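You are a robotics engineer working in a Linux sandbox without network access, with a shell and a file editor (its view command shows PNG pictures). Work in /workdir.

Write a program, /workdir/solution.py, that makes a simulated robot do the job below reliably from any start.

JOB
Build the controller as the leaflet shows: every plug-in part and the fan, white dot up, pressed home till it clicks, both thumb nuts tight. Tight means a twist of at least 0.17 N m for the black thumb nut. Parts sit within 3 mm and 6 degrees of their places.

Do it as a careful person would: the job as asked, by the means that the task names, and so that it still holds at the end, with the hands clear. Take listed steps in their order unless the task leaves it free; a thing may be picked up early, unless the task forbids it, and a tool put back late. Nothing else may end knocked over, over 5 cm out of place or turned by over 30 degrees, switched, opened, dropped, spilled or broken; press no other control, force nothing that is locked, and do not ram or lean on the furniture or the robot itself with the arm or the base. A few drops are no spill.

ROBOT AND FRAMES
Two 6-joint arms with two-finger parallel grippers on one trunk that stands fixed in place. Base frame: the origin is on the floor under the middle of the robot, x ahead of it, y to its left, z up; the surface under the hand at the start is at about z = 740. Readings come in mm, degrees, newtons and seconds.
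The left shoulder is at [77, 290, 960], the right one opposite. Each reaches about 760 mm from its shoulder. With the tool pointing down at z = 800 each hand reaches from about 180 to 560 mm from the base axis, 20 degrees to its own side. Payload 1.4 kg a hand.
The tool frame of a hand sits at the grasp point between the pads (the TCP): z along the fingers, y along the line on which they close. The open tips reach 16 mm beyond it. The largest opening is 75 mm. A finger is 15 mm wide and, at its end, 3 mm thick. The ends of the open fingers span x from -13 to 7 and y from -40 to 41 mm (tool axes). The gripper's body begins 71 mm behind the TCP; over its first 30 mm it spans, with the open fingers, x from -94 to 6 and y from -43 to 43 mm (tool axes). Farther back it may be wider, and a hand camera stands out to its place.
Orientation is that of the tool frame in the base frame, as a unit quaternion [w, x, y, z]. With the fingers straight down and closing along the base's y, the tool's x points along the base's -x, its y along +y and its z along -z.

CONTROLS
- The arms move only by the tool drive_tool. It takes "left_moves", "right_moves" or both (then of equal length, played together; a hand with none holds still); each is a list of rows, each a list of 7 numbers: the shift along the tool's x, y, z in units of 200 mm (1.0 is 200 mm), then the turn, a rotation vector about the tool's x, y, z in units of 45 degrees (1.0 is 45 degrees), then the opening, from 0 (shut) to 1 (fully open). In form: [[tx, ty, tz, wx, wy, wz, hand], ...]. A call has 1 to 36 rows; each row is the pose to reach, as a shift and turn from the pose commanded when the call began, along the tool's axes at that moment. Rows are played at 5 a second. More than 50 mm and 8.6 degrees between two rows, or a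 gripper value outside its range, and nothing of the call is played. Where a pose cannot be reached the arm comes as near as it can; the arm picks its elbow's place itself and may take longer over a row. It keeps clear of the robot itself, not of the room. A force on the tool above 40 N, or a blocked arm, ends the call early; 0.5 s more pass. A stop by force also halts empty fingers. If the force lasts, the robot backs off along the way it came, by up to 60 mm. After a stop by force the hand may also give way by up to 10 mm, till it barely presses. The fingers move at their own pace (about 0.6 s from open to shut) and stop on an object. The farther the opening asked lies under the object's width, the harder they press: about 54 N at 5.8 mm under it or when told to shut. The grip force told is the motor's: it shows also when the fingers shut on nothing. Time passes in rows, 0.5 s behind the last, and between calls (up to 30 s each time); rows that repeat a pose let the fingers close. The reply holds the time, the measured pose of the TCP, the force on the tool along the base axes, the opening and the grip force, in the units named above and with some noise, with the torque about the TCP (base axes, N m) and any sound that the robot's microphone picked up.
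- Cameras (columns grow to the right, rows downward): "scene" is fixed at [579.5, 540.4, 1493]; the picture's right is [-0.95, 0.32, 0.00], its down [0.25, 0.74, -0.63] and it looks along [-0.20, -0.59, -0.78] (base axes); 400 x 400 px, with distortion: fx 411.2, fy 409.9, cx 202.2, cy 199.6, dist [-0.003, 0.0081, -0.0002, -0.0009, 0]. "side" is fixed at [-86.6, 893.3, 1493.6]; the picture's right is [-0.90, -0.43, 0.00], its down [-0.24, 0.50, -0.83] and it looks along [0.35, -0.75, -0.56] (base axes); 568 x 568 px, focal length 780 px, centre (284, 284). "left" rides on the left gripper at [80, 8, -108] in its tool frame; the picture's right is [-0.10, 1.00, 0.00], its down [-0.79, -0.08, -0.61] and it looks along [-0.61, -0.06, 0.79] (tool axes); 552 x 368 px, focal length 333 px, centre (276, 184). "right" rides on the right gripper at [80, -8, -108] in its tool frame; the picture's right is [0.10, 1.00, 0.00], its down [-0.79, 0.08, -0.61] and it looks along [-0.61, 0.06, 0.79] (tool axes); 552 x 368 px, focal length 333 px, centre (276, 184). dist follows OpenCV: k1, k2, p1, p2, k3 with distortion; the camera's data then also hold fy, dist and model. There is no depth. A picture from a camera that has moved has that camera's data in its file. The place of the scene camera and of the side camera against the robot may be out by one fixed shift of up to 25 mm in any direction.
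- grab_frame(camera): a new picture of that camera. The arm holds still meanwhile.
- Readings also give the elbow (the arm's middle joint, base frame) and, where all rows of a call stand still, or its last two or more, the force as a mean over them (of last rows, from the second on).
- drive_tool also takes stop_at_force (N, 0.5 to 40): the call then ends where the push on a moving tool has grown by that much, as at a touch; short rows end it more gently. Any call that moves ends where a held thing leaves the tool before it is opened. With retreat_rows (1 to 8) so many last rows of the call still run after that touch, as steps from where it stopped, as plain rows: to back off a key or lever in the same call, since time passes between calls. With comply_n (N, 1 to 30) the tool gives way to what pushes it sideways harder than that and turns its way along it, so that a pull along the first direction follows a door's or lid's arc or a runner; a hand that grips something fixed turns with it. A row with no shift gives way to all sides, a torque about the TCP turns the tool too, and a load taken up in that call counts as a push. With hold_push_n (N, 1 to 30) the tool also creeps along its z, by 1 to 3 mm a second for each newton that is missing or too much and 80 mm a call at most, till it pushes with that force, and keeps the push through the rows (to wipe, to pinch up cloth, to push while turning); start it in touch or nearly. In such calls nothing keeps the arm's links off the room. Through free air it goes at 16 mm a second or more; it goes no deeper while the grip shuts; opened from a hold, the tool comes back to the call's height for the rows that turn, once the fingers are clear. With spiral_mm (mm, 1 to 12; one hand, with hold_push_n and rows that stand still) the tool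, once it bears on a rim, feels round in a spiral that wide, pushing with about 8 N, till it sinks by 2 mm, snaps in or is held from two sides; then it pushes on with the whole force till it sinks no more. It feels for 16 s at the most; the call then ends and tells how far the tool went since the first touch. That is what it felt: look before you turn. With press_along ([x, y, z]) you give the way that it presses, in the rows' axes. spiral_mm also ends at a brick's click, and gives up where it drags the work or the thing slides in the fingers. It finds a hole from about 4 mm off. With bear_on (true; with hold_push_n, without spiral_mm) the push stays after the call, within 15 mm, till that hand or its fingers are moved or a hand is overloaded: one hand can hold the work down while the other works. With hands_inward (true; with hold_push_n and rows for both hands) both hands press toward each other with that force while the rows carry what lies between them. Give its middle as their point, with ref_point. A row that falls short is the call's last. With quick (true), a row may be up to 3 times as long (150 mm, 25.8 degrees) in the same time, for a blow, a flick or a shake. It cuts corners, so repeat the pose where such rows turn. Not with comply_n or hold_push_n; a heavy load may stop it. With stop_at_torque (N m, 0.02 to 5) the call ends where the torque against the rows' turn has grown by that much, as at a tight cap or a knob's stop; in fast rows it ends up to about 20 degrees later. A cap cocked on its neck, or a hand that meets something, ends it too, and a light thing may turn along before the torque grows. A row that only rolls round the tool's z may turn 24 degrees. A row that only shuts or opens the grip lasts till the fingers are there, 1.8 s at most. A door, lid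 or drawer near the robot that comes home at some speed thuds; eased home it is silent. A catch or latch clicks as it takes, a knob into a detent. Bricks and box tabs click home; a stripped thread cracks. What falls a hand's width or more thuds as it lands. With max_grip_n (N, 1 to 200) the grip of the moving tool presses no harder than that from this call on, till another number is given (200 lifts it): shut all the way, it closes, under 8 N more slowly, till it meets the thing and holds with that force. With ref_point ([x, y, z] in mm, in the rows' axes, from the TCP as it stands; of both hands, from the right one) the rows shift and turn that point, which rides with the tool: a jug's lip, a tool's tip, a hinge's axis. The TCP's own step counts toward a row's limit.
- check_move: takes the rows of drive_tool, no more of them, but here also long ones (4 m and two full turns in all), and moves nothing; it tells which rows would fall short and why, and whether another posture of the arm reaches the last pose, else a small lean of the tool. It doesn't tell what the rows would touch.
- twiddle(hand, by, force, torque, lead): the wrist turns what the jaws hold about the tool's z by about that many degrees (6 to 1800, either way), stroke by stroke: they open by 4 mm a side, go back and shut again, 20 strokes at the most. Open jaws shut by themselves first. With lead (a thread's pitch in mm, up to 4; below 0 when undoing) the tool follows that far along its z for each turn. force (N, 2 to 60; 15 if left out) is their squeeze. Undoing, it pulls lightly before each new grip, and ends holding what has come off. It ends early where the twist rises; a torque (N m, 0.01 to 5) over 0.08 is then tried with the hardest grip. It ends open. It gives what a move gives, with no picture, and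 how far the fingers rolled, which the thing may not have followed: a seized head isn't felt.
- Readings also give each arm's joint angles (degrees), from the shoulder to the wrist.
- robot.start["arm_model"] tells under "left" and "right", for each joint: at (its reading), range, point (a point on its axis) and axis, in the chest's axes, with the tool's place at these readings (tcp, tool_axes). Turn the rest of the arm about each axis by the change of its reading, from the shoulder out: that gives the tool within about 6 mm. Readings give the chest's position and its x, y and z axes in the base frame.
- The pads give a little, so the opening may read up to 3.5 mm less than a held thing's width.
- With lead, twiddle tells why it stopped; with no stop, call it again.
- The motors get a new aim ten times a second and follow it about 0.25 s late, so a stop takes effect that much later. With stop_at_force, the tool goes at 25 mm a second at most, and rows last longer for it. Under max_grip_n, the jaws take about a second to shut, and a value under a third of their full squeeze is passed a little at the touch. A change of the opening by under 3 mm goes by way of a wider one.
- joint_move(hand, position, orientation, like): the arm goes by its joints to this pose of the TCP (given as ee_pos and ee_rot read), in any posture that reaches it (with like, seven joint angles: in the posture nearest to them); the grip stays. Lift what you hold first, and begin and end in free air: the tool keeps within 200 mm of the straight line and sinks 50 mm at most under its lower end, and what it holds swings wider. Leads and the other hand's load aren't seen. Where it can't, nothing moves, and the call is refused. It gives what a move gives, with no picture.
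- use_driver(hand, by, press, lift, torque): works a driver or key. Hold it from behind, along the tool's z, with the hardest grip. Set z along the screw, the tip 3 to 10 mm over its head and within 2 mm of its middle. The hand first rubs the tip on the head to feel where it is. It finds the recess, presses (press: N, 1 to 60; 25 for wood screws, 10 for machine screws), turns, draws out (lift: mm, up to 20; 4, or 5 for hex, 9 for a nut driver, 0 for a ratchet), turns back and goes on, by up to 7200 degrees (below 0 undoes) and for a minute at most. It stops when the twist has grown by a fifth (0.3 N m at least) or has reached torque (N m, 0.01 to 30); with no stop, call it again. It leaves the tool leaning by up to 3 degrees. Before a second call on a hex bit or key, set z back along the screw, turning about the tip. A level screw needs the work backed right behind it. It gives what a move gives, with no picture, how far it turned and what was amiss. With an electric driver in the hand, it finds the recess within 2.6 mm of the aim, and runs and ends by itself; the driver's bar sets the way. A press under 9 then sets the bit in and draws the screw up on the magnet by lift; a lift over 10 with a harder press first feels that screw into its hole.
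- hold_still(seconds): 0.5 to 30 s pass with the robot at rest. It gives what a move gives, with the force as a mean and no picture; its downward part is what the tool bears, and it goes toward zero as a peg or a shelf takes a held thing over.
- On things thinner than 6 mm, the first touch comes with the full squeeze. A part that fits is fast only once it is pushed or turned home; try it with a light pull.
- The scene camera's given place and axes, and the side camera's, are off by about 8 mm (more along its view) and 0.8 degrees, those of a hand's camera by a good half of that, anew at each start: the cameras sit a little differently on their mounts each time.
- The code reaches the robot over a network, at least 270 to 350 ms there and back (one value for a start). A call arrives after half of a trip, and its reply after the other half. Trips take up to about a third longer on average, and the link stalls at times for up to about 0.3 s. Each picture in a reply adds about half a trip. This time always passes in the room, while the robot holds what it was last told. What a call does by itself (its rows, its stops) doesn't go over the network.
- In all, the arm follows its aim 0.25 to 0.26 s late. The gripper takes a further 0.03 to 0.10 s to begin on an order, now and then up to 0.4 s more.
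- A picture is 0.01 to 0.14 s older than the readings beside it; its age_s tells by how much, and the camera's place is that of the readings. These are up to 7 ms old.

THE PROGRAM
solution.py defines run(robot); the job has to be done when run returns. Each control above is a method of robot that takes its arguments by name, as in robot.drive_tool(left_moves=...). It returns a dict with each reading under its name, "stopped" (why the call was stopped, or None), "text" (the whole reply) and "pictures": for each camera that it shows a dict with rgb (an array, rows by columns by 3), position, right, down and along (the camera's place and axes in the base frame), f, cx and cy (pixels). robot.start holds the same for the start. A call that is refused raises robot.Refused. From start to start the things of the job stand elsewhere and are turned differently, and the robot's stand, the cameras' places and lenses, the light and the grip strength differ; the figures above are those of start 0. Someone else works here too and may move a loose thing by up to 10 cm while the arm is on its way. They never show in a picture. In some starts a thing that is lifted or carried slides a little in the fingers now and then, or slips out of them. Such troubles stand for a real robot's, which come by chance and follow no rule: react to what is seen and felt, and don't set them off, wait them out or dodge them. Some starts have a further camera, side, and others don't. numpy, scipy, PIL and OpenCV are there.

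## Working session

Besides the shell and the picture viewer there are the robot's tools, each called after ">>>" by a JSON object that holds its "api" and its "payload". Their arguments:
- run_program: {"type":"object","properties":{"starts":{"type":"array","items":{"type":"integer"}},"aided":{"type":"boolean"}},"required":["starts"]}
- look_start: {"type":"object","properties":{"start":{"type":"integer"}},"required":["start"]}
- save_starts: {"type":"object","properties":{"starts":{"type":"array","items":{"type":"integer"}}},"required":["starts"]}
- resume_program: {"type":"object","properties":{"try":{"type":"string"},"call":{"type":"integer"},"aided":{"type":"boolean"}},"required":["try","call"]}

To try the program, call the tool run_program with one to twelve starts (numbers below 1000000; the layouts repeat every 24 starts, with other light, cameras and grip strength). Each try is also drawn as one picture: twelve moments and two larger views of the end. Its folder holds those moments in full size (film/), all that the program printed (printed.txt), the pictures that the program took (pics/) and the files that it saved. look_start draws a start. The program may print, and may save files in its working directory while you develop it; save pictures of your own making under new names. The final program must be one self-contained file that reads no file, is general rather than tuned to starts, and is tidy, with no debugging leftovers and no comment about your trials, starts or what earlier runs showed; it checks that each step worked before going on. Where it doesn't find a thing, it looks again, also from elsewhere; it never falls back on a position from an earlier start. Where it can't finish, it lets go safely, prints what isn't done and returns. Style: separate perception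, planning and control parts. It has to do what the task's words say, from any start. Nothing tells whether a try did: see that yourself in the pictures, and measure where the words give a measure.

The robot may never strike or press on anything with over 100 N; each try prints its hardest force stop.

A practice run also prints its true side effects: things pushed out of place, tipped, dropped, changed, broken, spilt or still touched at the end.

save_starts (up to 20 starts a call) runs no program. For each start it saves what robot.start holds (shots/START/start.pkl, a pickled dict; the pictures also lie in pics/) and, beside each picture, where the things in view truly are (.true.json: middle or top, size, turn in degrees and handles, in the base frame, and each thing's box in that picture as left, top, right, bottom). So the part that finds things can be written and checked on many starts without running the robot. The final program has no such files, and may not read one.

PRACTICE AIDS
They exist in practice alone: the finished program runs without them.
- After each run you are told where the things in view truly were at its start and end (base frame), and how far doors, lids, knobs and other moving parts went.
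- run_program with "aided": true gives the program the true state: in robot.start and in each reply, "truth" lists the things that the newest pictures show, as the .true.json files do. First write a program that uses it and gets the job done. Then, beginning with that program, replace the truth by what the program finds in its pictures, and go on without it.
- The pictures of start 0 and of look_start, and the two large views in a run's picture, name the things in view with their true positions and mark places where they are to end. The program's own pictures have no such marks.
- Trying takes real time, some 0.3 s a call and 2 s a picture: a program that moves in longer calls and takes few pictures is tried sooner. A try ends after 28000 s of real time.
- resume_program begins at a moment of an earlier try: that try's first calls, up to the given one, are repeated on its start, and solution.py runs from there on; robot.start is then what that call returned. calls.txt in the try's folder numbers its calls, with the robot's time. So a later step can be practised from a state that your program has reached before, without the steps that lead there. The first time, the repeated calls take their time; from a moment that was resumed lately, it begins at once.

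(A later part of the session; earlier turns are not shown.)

View /workdir/pics/m.png

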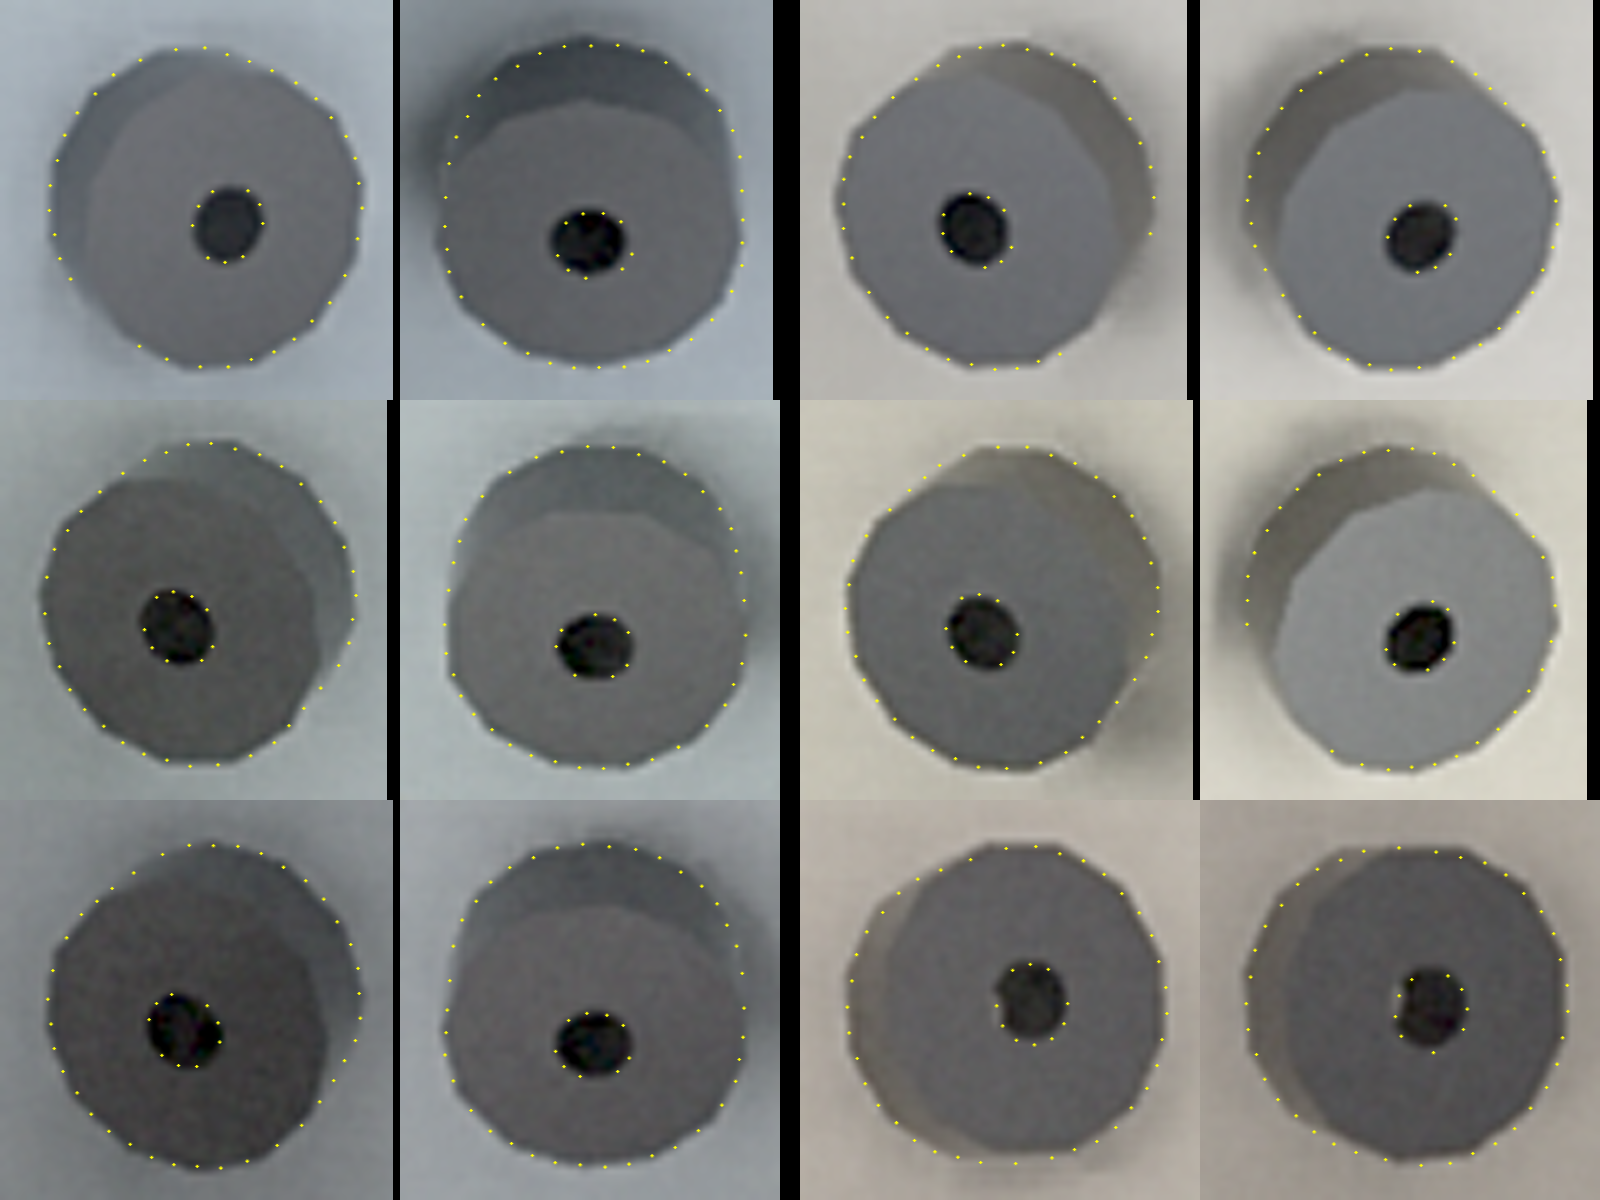

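```bash
cd /workdir/dev; ls; wc -l src/*; cat src/00_head.py src/10_geometry.py src/20_arm.py
```

```text
aid.py
base0.py
board.pkl
build.py
cal0.pkl
cal18.pkl
cams.pkl
cov.py
cov2.py
d0.py
d1.py
d2.py
d3.py
d4.py
d5.py
d6.py
fingers.pkl
k0.py
l1.py
lib.py
lib_old.py
m1.py
m10.py
m11.py
m12.py
m13.py
m14.py
m15.py
m16.py
m2.py
m3.py
m4.py
m5.py
m6.py
m7.py
m8.py
m9.py
mask_005_start0_left.npy
mask_005_start0_right.npy
mask_006_start13_left.npy
mask_006_start13_right.npy
mask_006_start3_left.npy
mask_006_start3_right.npy
n1.py
n2.py
others.pkl
p1.py
pr.sh
sh.sh
sheet.py
show_truth.py
src
src_old
t1.py
t10.py
t2.py
t3.py
t4.py
t5.py
t6.py
t7.py
t8.py
t9.py
tj.py
tr0.py
v1.py
   11 src/00_head.py
  221 src/10_geometry.py
   99 src/20_arm.py
  124 src/30_shapes.py
  240 src/40_edges.py
  188 src/45_search.py
  174 src/50_world.py
  114 src/55_finder.py
  242 src/60_planning.py
  105 src/70_control.py
 1518 total
"""Builds the sorter controller as its leaflet shows.

Layout of this file: geometry, the arms' kinematics, shapes of the things, perception, planning, control, the job.
Lengths are in mm and angles in degrees; a pose is a 4 x 4 matrix.
"""
import functools
import itertools

import cv2
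import numpy as np

# ======================================================================================================================
# Geometry
# ======================================================================================================================

RAD = np.pi / 180
UP = np.array([0.0, 0.0, 1.0])


def rot(vector):
    return cv2.Rodrigues(np.asarray(vector, float) * RAD)[0]


def rx(angle):
    return rot([angle, 0, 0])


def ry(angle):
    return rot([0, angle, 0])


def rz(angle):
    return rot([0, 0, angle])


def rotvec(R):
    v = np.array([R[2, 1] - R[1, 2], R[0, 2] - R[2, 0], R[1, 0] - R[0, 1]]) / 2
    s, c = np.linalg.norm(v), (np.trace(R) - 1) / 2
    if s < 1e-4:
        return v / RAD if c > 0 else cv2.Rodrigues(np.ascontiguousarray(R))[0].ravel() / RAD
    return v * (np.arctan2(s, c) / s / RAD)


def pose(R=None, p=(0, 0, 0)):
    T = np.eye(4)
    T[:3, 3] = p
    if R is not None:
        T[:3, :3] = R
    return T


def shift(x=0.0, y=0.0, z=0.0):
    return pose(None, (x, y, z))


def about(R, point):
    """A rotation about a point."""
    return pose(R, point - R @ point)


def flat(x, y, z, yaw):
    return pose(rz(yaw), (x, y, z))


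def inv(T):
    return pose(T[:3, :3].T, -T[:3, :3].T @ T[:3, 3])


def apply(T, points):
    return np.asarray(points, float) @ T[:3, :3].T + T[:3, 3]


def apply_each(poses, points):
    """The points as each of a stack of poses carries them."""
    return points @ poses[:, :3, :3].transpose(0, 2, 1) + poses[:, None, :3, 3]


def twist(T):
    """Shift and rotation vector of a pose, as six numbers."""
    return np.r_[T[:3, 3], rotvec(T[:3, :3])]


def untwist(x):
    return pose(rot(x[3:]), x[:3])


def skew(v):
    return np.array([[0, -v[2], v[1]], [v[2], 0, -v[0]], [-v[1], v[0], 0]])


def adjoint(T):
    """Carries a small twist from the frame T into the frame in which T is given."""
    A = np.zeros((6, 6))
    A[:3, :3] = A[3:, 3:] = T[:3, :3]
    A[:3, 3:] = skew(T[:3, 3]) @ T[:3, :3] * RAD
    return A


def spread(*sigmas, frame=None):
    """The covariance of a twist with these standard deviations; `frame` is the rotation into the axes they refer to."""
    R = np.kron(np.eye(2), np.eye(3) if frame is None else frame[:3, :3])
    return R.T @ np.diag(np.square(sigmas, dtype=float)) @ R


def unit(v):
    v = np.asarray(v, float)
    return v / np.maximum(np.linalg.norm(v, axis=-1, keepdims=True), 1e-12)


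def wrap(angle, period=360.0):
    return (angle + period / 2) % period - period / 2


def yaw_of(T):
    return np.arctan2(T[1, 0], T[0, 0]) / RAD


def angle_between(a, b):
    return np.arccos(np.clip(unit(a) @ unit(b), -1, 1)) / RAD


def turn_onto(a, b):
    """The shortest rotation that takes direction a to direction b."""
    axis = np.cross(a, b)
    if np.linalg.norm(axis) < 1e-9:
        axis = np.cross(a, [0.3, 0.5, 0.8])
    return rot(unit(axis) * angle_between(a, b))


def blend(A, B, share):
    return pose(A[:3, :3] @ rot(share * rotvec(A[:3, :3].T @ B[:3, :3])), A[:3, 3] + share * (B[:3, 3] - A[:3, 3]))


def from_quaternion(q):
    w, x, y, z = unit(q)
    return np.eye(3) + 2 * w * skew([x, y, z]) + 2 * skew([x, y, z]) @ skew([x, y, z])


class Solid:
    """A convex solid spanned by two matching rings of corners."""

    def __init__(self, ring_a, ring_b, stuff):
        n = len(ring_a)
        self.stuff = stuff
        self.corners = np.array([*ring_a, *ring_b], float)
        faces = [list(range(n)), list(range(n, 2 * n))] + [[i, (i + 1) % n, n + (i + 1) % n, n + i] for i in range(n)]
        middle = self.corners.mean(0)
        self.planes = []
        for face in faces:
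            ring = self.corners[face]
            normal = unit(np.cross(ring, np.roll(ring, -1, 0)).sum(0))
            normal *= np.sign(normal @ (ring.mean(0) - middle))
            self.planes.append([*normal, (ring @ normal).max()])
        self.edges = []
        for i in range(n):
            j = (i + 1) % n
            self.edges += [(i, j, 0, 2 + i), (n + i, n + j, 1, 2 + i), (j, n + j, 2 + i, 2 + j)]


def prism(outline, z0, z1, stuff):
    return Solid([(x, y, z0) for x, y in outline], [(x, y, z1) for x, y in outline], stuff)


def box(x, y, length, width, z0, z1, stuff):
    return prism([(x + i * length / 2, y + j * width / 2) for i, j in ((1, 1), (-1, 1), (-1, -1), (1, -1))], z0, z1, stuff)


def rod(x, y, diameter, z0, z1, stuff, sides=16, turn=0.0):
    angles = np.arange(sides) * 2 * np.pi / sides + turn * RAD
    return prism(np.c_[x + diameter / 2 * np.cos(angles), y + diameter / 2 * np.sin(angles)], z0, z1, stuff)


def walls(x, y, length, width, thickness, z0, z1, stuff, funnel=0.0):
    """Four walls round an opening; their tops slope inward by the depth of the funnel."""
    section = ((0, z0), (thickness, z0), (thickness, z1 - funnel), (0, z1))
    solids = []
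    for s in (1, -1):
        solids.append(Solid(*[[(x + e * length / 2, y + s * (width / 2 - d), z) for d, z in section] for e in (1, -1)], stuff))
        solids.append(Solid(*[[(x + s * (length / 2 - d), y + e * width / 2, z) for d, z in section] for e in (1, -1)], stuff))
    return solids


class Shape:
    """A rigid thing made of convex solids."""

    def __init__(self, solids):
        self.solids = solids
        self.stuff = np.array([s.stuff for s in solids] + [OTHER])
        self.corners = np.vstack([s.corners for s in solids])
        self.planes = np.vstack([s.planes for s in solids])
        self.first_plane = np.cumsum([0] + [len(s.planes) for s in solids])[:-1]
        first_corner = np.cumsum([0] + [len(s.corners) for s in solids])
        self.edges = np.vstack([np.array(s.edges) + [c, c, p, p] for s, c, p in zip(solids, first_corner, self.first_plane)])
        self.edge_owner = np.concatenate([np.full(len(s.edges), k) for k, s in enumerate(solids)])
        self.low, self.high = self.corners.min(0), self.corners.max(0)
        self.middle = (self.low + self.high) / 2
        self.radius = np.linalg.norm(self.high - self.middle)

    def points(self):
        """Points along all edges, a few millimetres apart."""
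        a, b = self.corners[self.edges[:, 0]], self.corners[self.edges[:, 1]]
        step = np.clip(self.radius / 30, 2.5, 6)
        points = np.vstack([self.corners] + [np.linspace(p, q, int(np.linalg.norm(q - p) / step) + 2) for p, q in zip(a, b)])
        return points[np.unique(np.round(points / step), axis=0, return_index=True)[1]]

    def cast(self, origin, rays):
        """For each ray from the origin: the solid that it hits first (-1 for none), and at which multiple of the ray."""
        slope = (self.planes[:, :3] @ rays.T).astype(np.float32)
        slope[np.abs(slope) < 1e-9] = 1e-9
        t = (self.planes[:, 3] - self.planes[:, :3] @ origin).astype(np.float32)[:, None] / slope
        enter = np.maximum.reduceat(np.where(slope < 0, t, -np.inf), self.first_plane)
        leave = np.minimum.reduceat(np.where(slope > 0, t, np.inf), self.first_plane)
        enter[(enter > leave) | (enter < 0)] = np.inf
        depth = enter.min(0)
        return np.where(np.isfinite(depth), enter.argmin(0), -1), depth

    def distance(self, points):
        """A lower bound of each point's distance from the shape; below zero inside."""
        planes, listed = self.planes.astype(np.float32), points.reshape(-1, 3).astype(np.float32)
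        least = np.full(len(listed), np.inf, np.float32)
        for some in np.split(planes, self.first_plane[1:]):
            np.minimum(least, (some[:, :3] @ listed.T - some[:, 3:]).max(0), out=least)
        return least.reshape(points.shape[:-1])


def resting(shape, R, x, y, ground):
    """The pose of a shape that is turned by R, with its middle over (x, y) and its lowest corner on the ground."""
    middle = R @ shape.middle
    return pose(R, (x - middle[0], y - middle[1], ground - (shape.corners @ R[2]).min()))


# ======================================================================================================================
# The arms' kinematics
# ======================================================================================================================

HANDS = ('left', 'right')
SIDE = {'left': 1, 'right': -1}
DOWN = np.diag([-1.0, 1.0, -1.0])
SHOULDER = {hand: np.array([60, 300 * SIDE[hand], 960.0]) for hand in HANDS}
SQUARE_POSTURE = np.array([0, 0, 90, 90, 90, 0.0])
JOINT_LOW = np.array([-100, -70, 27, -84, 12, -113.0])
JOINT_HIGH = np.array([110, 110, 160, 84, 168, 113.0])
WRIST_IN_TOOL = np.array([-44.0, 0.0, -166.3])
UPPER_ARM, FOREARM, WRIST_LINK = 264.0, np.array([245.0, 0.0, 60.0]), 74.0
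FULL_OPENING = 75.0


def joint_axes(hand):
    s = SIDE[hand]
    return np.array([[0, 0, -s], [0, 1, 0], [0, 1, 0], [0, 1, 0], [s, 0, 0], [0, 0, s]], float)


def link_frames(hand, joints):
    """The frames behind the six joints, and last the tool's."""
    offsets = (SHOULDER[hand], [20, 0, 0], [0, 0, UPPER_ARM], FOREARM, [0, 0, -WRIST_LINK], [0, 0, 0])
    T, frames = np.eye(4), []
    for axis, offset, angle in zip(joint_axes(hand), offsets, joints - SQUARE_POSTURE):
        T = T @ pose(rot(axis * angle), offset)
        frames.append(T)
    return frames + [T @ pose(DOWN, -DOWN @ WRIST_IN_TOOL)]


def tool_pose(hand, joints):
    return link_frames(hand, joints)[-1]


def joints_for(hand, T):
    """The joint angles (elbow up) that put the tool at a pose, or at each of a stack; the arm is straight if it is too far."""
    s, M = SIDE[hand], T[..., :3, :3] @ DOWN
    wrist = T[..., :3, 3] + T[..., :3, :3] @ WRIST_IN_TOOL - SHOULDER[hand]
    heading = np.arctan2(wrist[..., 1], wrist[..., 0])
    cos, sin = np.cos(heading)[..., None], np.sin(heading)[..., None]
    ahead, across = cos * M[..., 0, :] + sin * M[..., 1, :], cos * M[..., 1, :] - sin * M[..., 0, :]
    pitch = np.arctan2(ahead[..., 2], M[..., 2, 2])
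    swing, roll = np.arcsin(np.clip(-across[..., 2], -1, 1)), np.arctan2(across[..., 0], across[..., 1])
    out = np.hypot(wrist[..., 0], wrist[..., 1]) - 20 + WRIST_LINK * np.sin(pitch)
    rise = wrist[..., 2] + WRIST_LINK * np.cos(pitch)
    span, forearm = np.hypot(out, rise), np.linalg.norm(FOREARM)
    shoulder = np.arctan2(out, rise) - np.arccos(np.clip((UPPER_ARM ** 2 + span ** 2 - forearm ** 2) / (2 * UPPER_ARM * span), -1, 1))
    elbow = np.arccos(np.clip((span ** 2 - UPPER_ARM ** 2 - forearm ** 2) / (2 * UPPER_ARM * forearm), -1, 1))
    elbow = elbow - np.arctan2(FOREARM[0], FOREARM[2])
    return SQUARE_POSTURE + np.stack([-s * heading, shoulder, elbow, pitch - shoulder - elbow, s * swing, s * roll], -1) / RAD


def strain(joints):
    """Near 0 for an easy posture, about 1 at a joint's limit, infinite beyond it."""
    room = np.minimum(joints - JOINT_LOW, JOINT_HIGH - joints)
    return np.where(room.min(-1) >= 0, np.exp(-np.maximum(room, 0) / [10, 10, 14, 7, 10, 8]).sum(-1), np.inf)


def camera_mount(hand):
    """The hand camera's nominal pose in the tool frame."""
    along = unit([-0.6095, -0.0595 * SIDE[hand], 0.7905])
    right = unit([-along[1] / along[0], 1, 0])
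    return pose(np.array([right, np.cross(along, right), along]).T, [79.7, 7.8 * SIDE[hand], -107.8])


class ArmModel:
    """Tells where a hand truly is at given joint readings.

    Its errors: six lasting joint offsets, six that pass with the posture, a twist of the shoulder and one of the hand."""

    SIGMAS = np.array([2.0] * 6 + [0.2] * 6 + [2, 2, 2, 0.4, 0.4, 0.4] + [1.2, 1.2, 1.2, 0.3, 0.3, 0.3])
    PASSING = slice(6, 12)

    def __init__(self, hand):
        self.hand = hand
        self.errors = np.zeros(len(self.SIGMAS))
        self.eye = camera_mount(hand)

    def terms(self):
        lasting, passing, shoulder, wrist = self.errors.reshape(4, 6)
        return shift(*SHOULDER[self.hand]) @ untwist(shoulder) @ shift(*-SHOULDER[self.hand]), lasting + passing, untwist(wrist)

    def true_pose(self, joints):
        stand, offsets, wrist = self.terms()
        return stand @ tool_pose(self.hand, joints + offsets) @ wrist

    def joints_for(self, T):
        stand, offsets, wrist = self.terms()
        joints = joints_for(self.hand, inv(stand) @ T @ inv(wrist))
        return np.where(joints[..., 2:3] > 14, joints - offsets, 0.0)

    def jacobian(self, joints):
        """The tool's twist, in its own frame, for a change of each error."""
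        *frames, tool = link_frames(self.hand, joints + self.terms()[1])
        turns = np.array([adjoint(inv(tool) @ frame)[:, 3:] @ axis for frame, axis in zip(frames, joint_axes(self.hand))]).T
        return np.hstack([turns, turns, adjoint(inv(tool) @ shift(*SHOULDER[self.hand])), np.eye(6)])
```

```bash
cd /workdir/dev; cat src/30_shapes.py
```

```text
# ======================================================================================================================
# The things and the hand
# ======================================================================================================================

OTHER, GREEN, BLACK, GREY, METAL, WHITE, YELLOW, ORANGE, RED, PURPLE, BLUE, HOLE, MIRROR = range(13)

TABLE_TOP, MAT_THICKNESS, REST_HEIGHT = 740.0, 9.0, 8.0
PLUGS = {'processor': (42, 8), 'driver': (8, 16), 'fuse': (14, 4.4), 'relay': (13, 9), 'terminal': (12, 8)}
# The sockets on the board, in the leaflet's order.
SOCKETS = [('processor', -44, 34.3), ('driver', -66, -32), ('driver', -30, -32), ('driver', 6, -32),
           ('fuse', 54, 2.1), ('relay', 52, 36.3), ('terminal', 44, -36), ('terminal', 80, -36)]
PLUG_HEIGHT, SOCKET_HEIGHT, FRAME_HEIGHT = 6.5, 7.0, 6.0
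POSTS = [(92, 6), (-92, 6)]
BASE_THICKNESS, POST_TOP, STANDOFF = 6.8, 71.5, 9.2
BOARD_THICKNESS, BRIDGE_THICKNESS = 1.6, 3.0
SPACER_LENGTH, NUT_HEIGHT = 44.0, 14.0


def dot(x, y, diameter, z, stuff, facing=1):
    return rod(x, y, diameter, z, z + 0.02 * facing, stuff, 12 if diameter < 12 else 24)


def board_solids():
    solids = [box(0, 0, 203.5, 111.6, -BOARD_THICKNESS, 0, GREEN), box(10, 10, 26, 26, 0, 20, MIRROR)]
    for kind, x, y in SOCKETS:
        solids += walls(x, y, PLUGS[kind][0] + 5.45, PLUGS[kind][1] + 5.45, 2.2, 0, SOCKET_HEIGHT, BLACK, 0.75)
    return solids + [dot(x, y, 6.9, 0, HOLE) for x, y in POSTS]


def base_solids():
    solids = [box(0, 0, 216, 126, -BASE_THICKNESS, 0, GREY), box(0, -60.25, 216.05, 5.95, -4.5, 0.8, YELLOW)]
    solids += [rod(x, y, 7.8, 0, STANDOFF, METAL, 6, 30) for x in (-88.2, 0, 88.2) for y in (-47.2, 47.2)]
    solids += [rod(x, y, 11.6, 0, STANDOFF, METAL, 6, 30) for x, y in POSTS]
    return solids + [rod(x, y, 5.9, STANDOFF, POST_TOP - 1, METAL, 12) for x, y in POSTS]


def bridge_solids():
    solids = [box(0, 0, 204, 50, -BRIDGE_THICKNESS, 0, WHITE), dot(0, 0, 33.8, 0, OTHER)]
    return solids + [dot(x, 0, 7, 0, HOLE) for x, _ in POSTS] + walls(0, 0, 46.5, 46.5, 2.8, 0, FRAME_HEIGHT, WHITE, 0.8)


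def holder_solids():
    """The empty holders that are fixed on the mat."""
    places = [('fuse', -50, -60), ('terminal', 0, -60), ('terminal', 50, -60), ('driver', -50, 0), ('driver', 0, 0),
              ('driver', 50, 0), ('processor', -20, 55), ('relay', 55, 55)]
    return [wall for kind, x, y in places
            for wall in walls(x, y, PLUGS[kind][0] + 17.5, PLUGS[kind][1] + 17.5, 8.25, 0, 6, BLACK, 0.75)]


def plug_in(kind, *solids):
    return [box(0, 0, *PLUGS[kind], 0, PLUG_HEIGHT, BLACK), *solids]


def bore(diameter, length):
    return [dot(0, 0, diameter, length, HOLE), dot(0, 0, diameter, 0, HOLE, -1)]


class Kind:
    """A sort of thing. It looks the same in `turns` turns about its z.

    Each of `holds` names a block that the fingers may pinch: (axes to close along, x, y, length, width, bottom, top)."""

    def __init__(self, name, solids, count=1, turns=1, holds=(), colour=None):
        self.name, self.shape, self.count, self.holds, self.colour = name, Shape(solids), count, holds, colour
        self.symmetries = np.array([pose(rz(360 * k / turns)) for k in range(turns)])
        self.round = turns > 4
        self.large = self.shape.radius > 60


KINDS = {kind.name: kind for kind in (
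    Kind('holders', holder_solids()),
    Kind('base', base_solids()),
    Kind('board', board_solids(), holds=[('xy', 10, 10, 26, 26, 0, 20)]),
    Kind('bridge', bridge_solids(), turns=2, holds=[('x', 0, 0, 46.5, 30, 0, FRAME_HEIGHT), ('y', 0, 0, 24, 50, -BRIDGE_THICKNESS, 0)]),
    Kind('processor', plug_in('processor', box(0, 0, 52, 22, PLUG_HEIGHT, 8.1, BLUE), box(6.5, 0, 30, 16, 8.1, 17.6, METAL),
                              box(-19.5, 0, 11.5, 11.5, 8.1, 17, METAL)),
         holds=[('y', 1, 0, 19, 16, 8.1, 17.6), ('y', 0, 0, 16, 22, PLUG_HEIGHT, 8.1), ('x', 0, 0, 52, 16, PLUG_HEIGHT, 8.1)], colour=BLUE),
    Kind('driver', plug_in('driver', box(0, 0, 16, 22, PLUG_HEIGHT, 8.1, PURPLE),
                           *[box(0, 4.2 * k, 13.7, 1.5, 8.1, 19.3, PURPLE) for k in range(-2, 3)]),
         3, 2, [('xy', 0, 0, 13.7, 18.3, 8.1, 19.3), ('xy', 0, 0, 16, 22, PLUG_HEIGHT, 8.1)], PURPLE),
    Kind('fuse', plug_in('fuse', box(0, 0, 19, 6, PLUG_HEIGHT, 19.6, RED)), 1, 2, [('xy', 0, 0, 19, 6, PLUG_HEIGHT, 19.6)], RED),
    Kind('relay', plug_in('relay', box(0, 0, 19, 15.5, PLUG_HEIGHT, 22, YELLOW)), 1, 2, [('xy', 0, 0, 19, 15.5, PLUG_HEIGHT, 22)], YELLOW),
    Kind('terminal', plug_in('terminal', box(0, 0, 16, 12.3, PLUG_HEIGHT, 21.6, ORANGE)),
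         2, 2, [('xy', 0, 0, 16, 12.3, PLUG_HEIGHT, 21.6)], ORANGE),
    Kind('spacer', [rod(0, 0, 14, 0, SPACER_LENGTH, WHITE, 20), *bore(7, SPACER_LENGTH)],
         2, 24, [('y', 0, 0, 2, 14, 20, SPACER_LENGTH)], WHITE),
    Kind('nut', [rod(0, 0, 24.5, 4, NUT_HEIGHT, BLACK, 12, 15), rod(0, 0, 14, 0, 4, BLACK, 12, 15), *bore(6.4, NUT_HEIGHT)],
         2, 24, [('y', 0, 0, 4, 23.7, 4, NUT_HEIGHT)], BLACK),
    Kind('fan', [box(0, 0, 39.4, 39.4, 0, 19.5, BLACK), dot(0, 0, 16.8, 19.5, WHITE)], 1, 4, [('y', 0, 0, 24, 39.6, 0, 19.5)], BLACK))}

# The mat with its two pegs, in the frame of the holders.
MAT = Shape([box(236, -36, 638, 278, -MAT_THICKNESS, 0, OTHER)] + [rod(x, -127, 6, 0, 13, OTHER, 6) for x in (-35, 25)])

# The leaflet's card and the room that it takes with its stand; x points away from its printed face.
CARD, STAND = (Shape([Solid(*[[(x, y, z) for x, z in ((0, 0), (139.4, 262.2), (back, bottom))] for y in (-210, 210)], WHITE)])
               for back, bottom in ((139, 259), (190, 0)))
# The slab that carries both arms, in the base frame.
TRUNK = Shape([box(40, 0, 200, 880, 840, 893, BLACK)])

# Sections through a finger, from its tip: z, x from and to, y from and to (counted from half the opening).
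FINGER = ((16, -4.5, 6.5, 0.15, 2.8), (-11.2, -28.1, 7.2, 0.5, 7.4), (-47, -74, 8.2, 1.7, 21.8), (-53, -96, 8.2, 1.7, 25),
          (-67, -98, 8.2, 1.7, 25))
GRIPPER_FRONT = Shape([box(-60, 0, 80, 300, -90, -41, BLACK)])


def finger_solids(opening, play=0.0, sections=FINGER):
    """Both fingers, with the room that they sweep when each opens by `play` more."""
    solids = []
    for s in (1, -1):
        rings = [[(x, s * (opening / 2 + y), z) for x, y in ((x0, y0), (x1, y0), (x1, y1 + play), (x0, y1 + play))]
                 for z, x0, x1, y0, y1 in sections]
        solids += [Solid(a, b, BLACK) for a, b in zip(rings, rings[1:])]
    return solids


@functools.lru_cache(None)
def hand_shape(opening, play=0.0):
    """Fingers, gripper body, wrist, and the camera with its bracket."""
    camera = [(91, -99.5), (106, -118.5), (84, -136), (69, -116.5)]
    return Shape(finger_solids(opening, play) + [box(-44, 0, 104, 100, -101, -60, BLACK), rod(-44, 0, 70, -200, -101, BLACK, 8),
                                                 Solid(*[[(x, y, z) for x, z in camera] for y in (-23, 23)], BLACK),
                                                 box(30, 0, 80, 24, -128, -116, BLACK)])
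```

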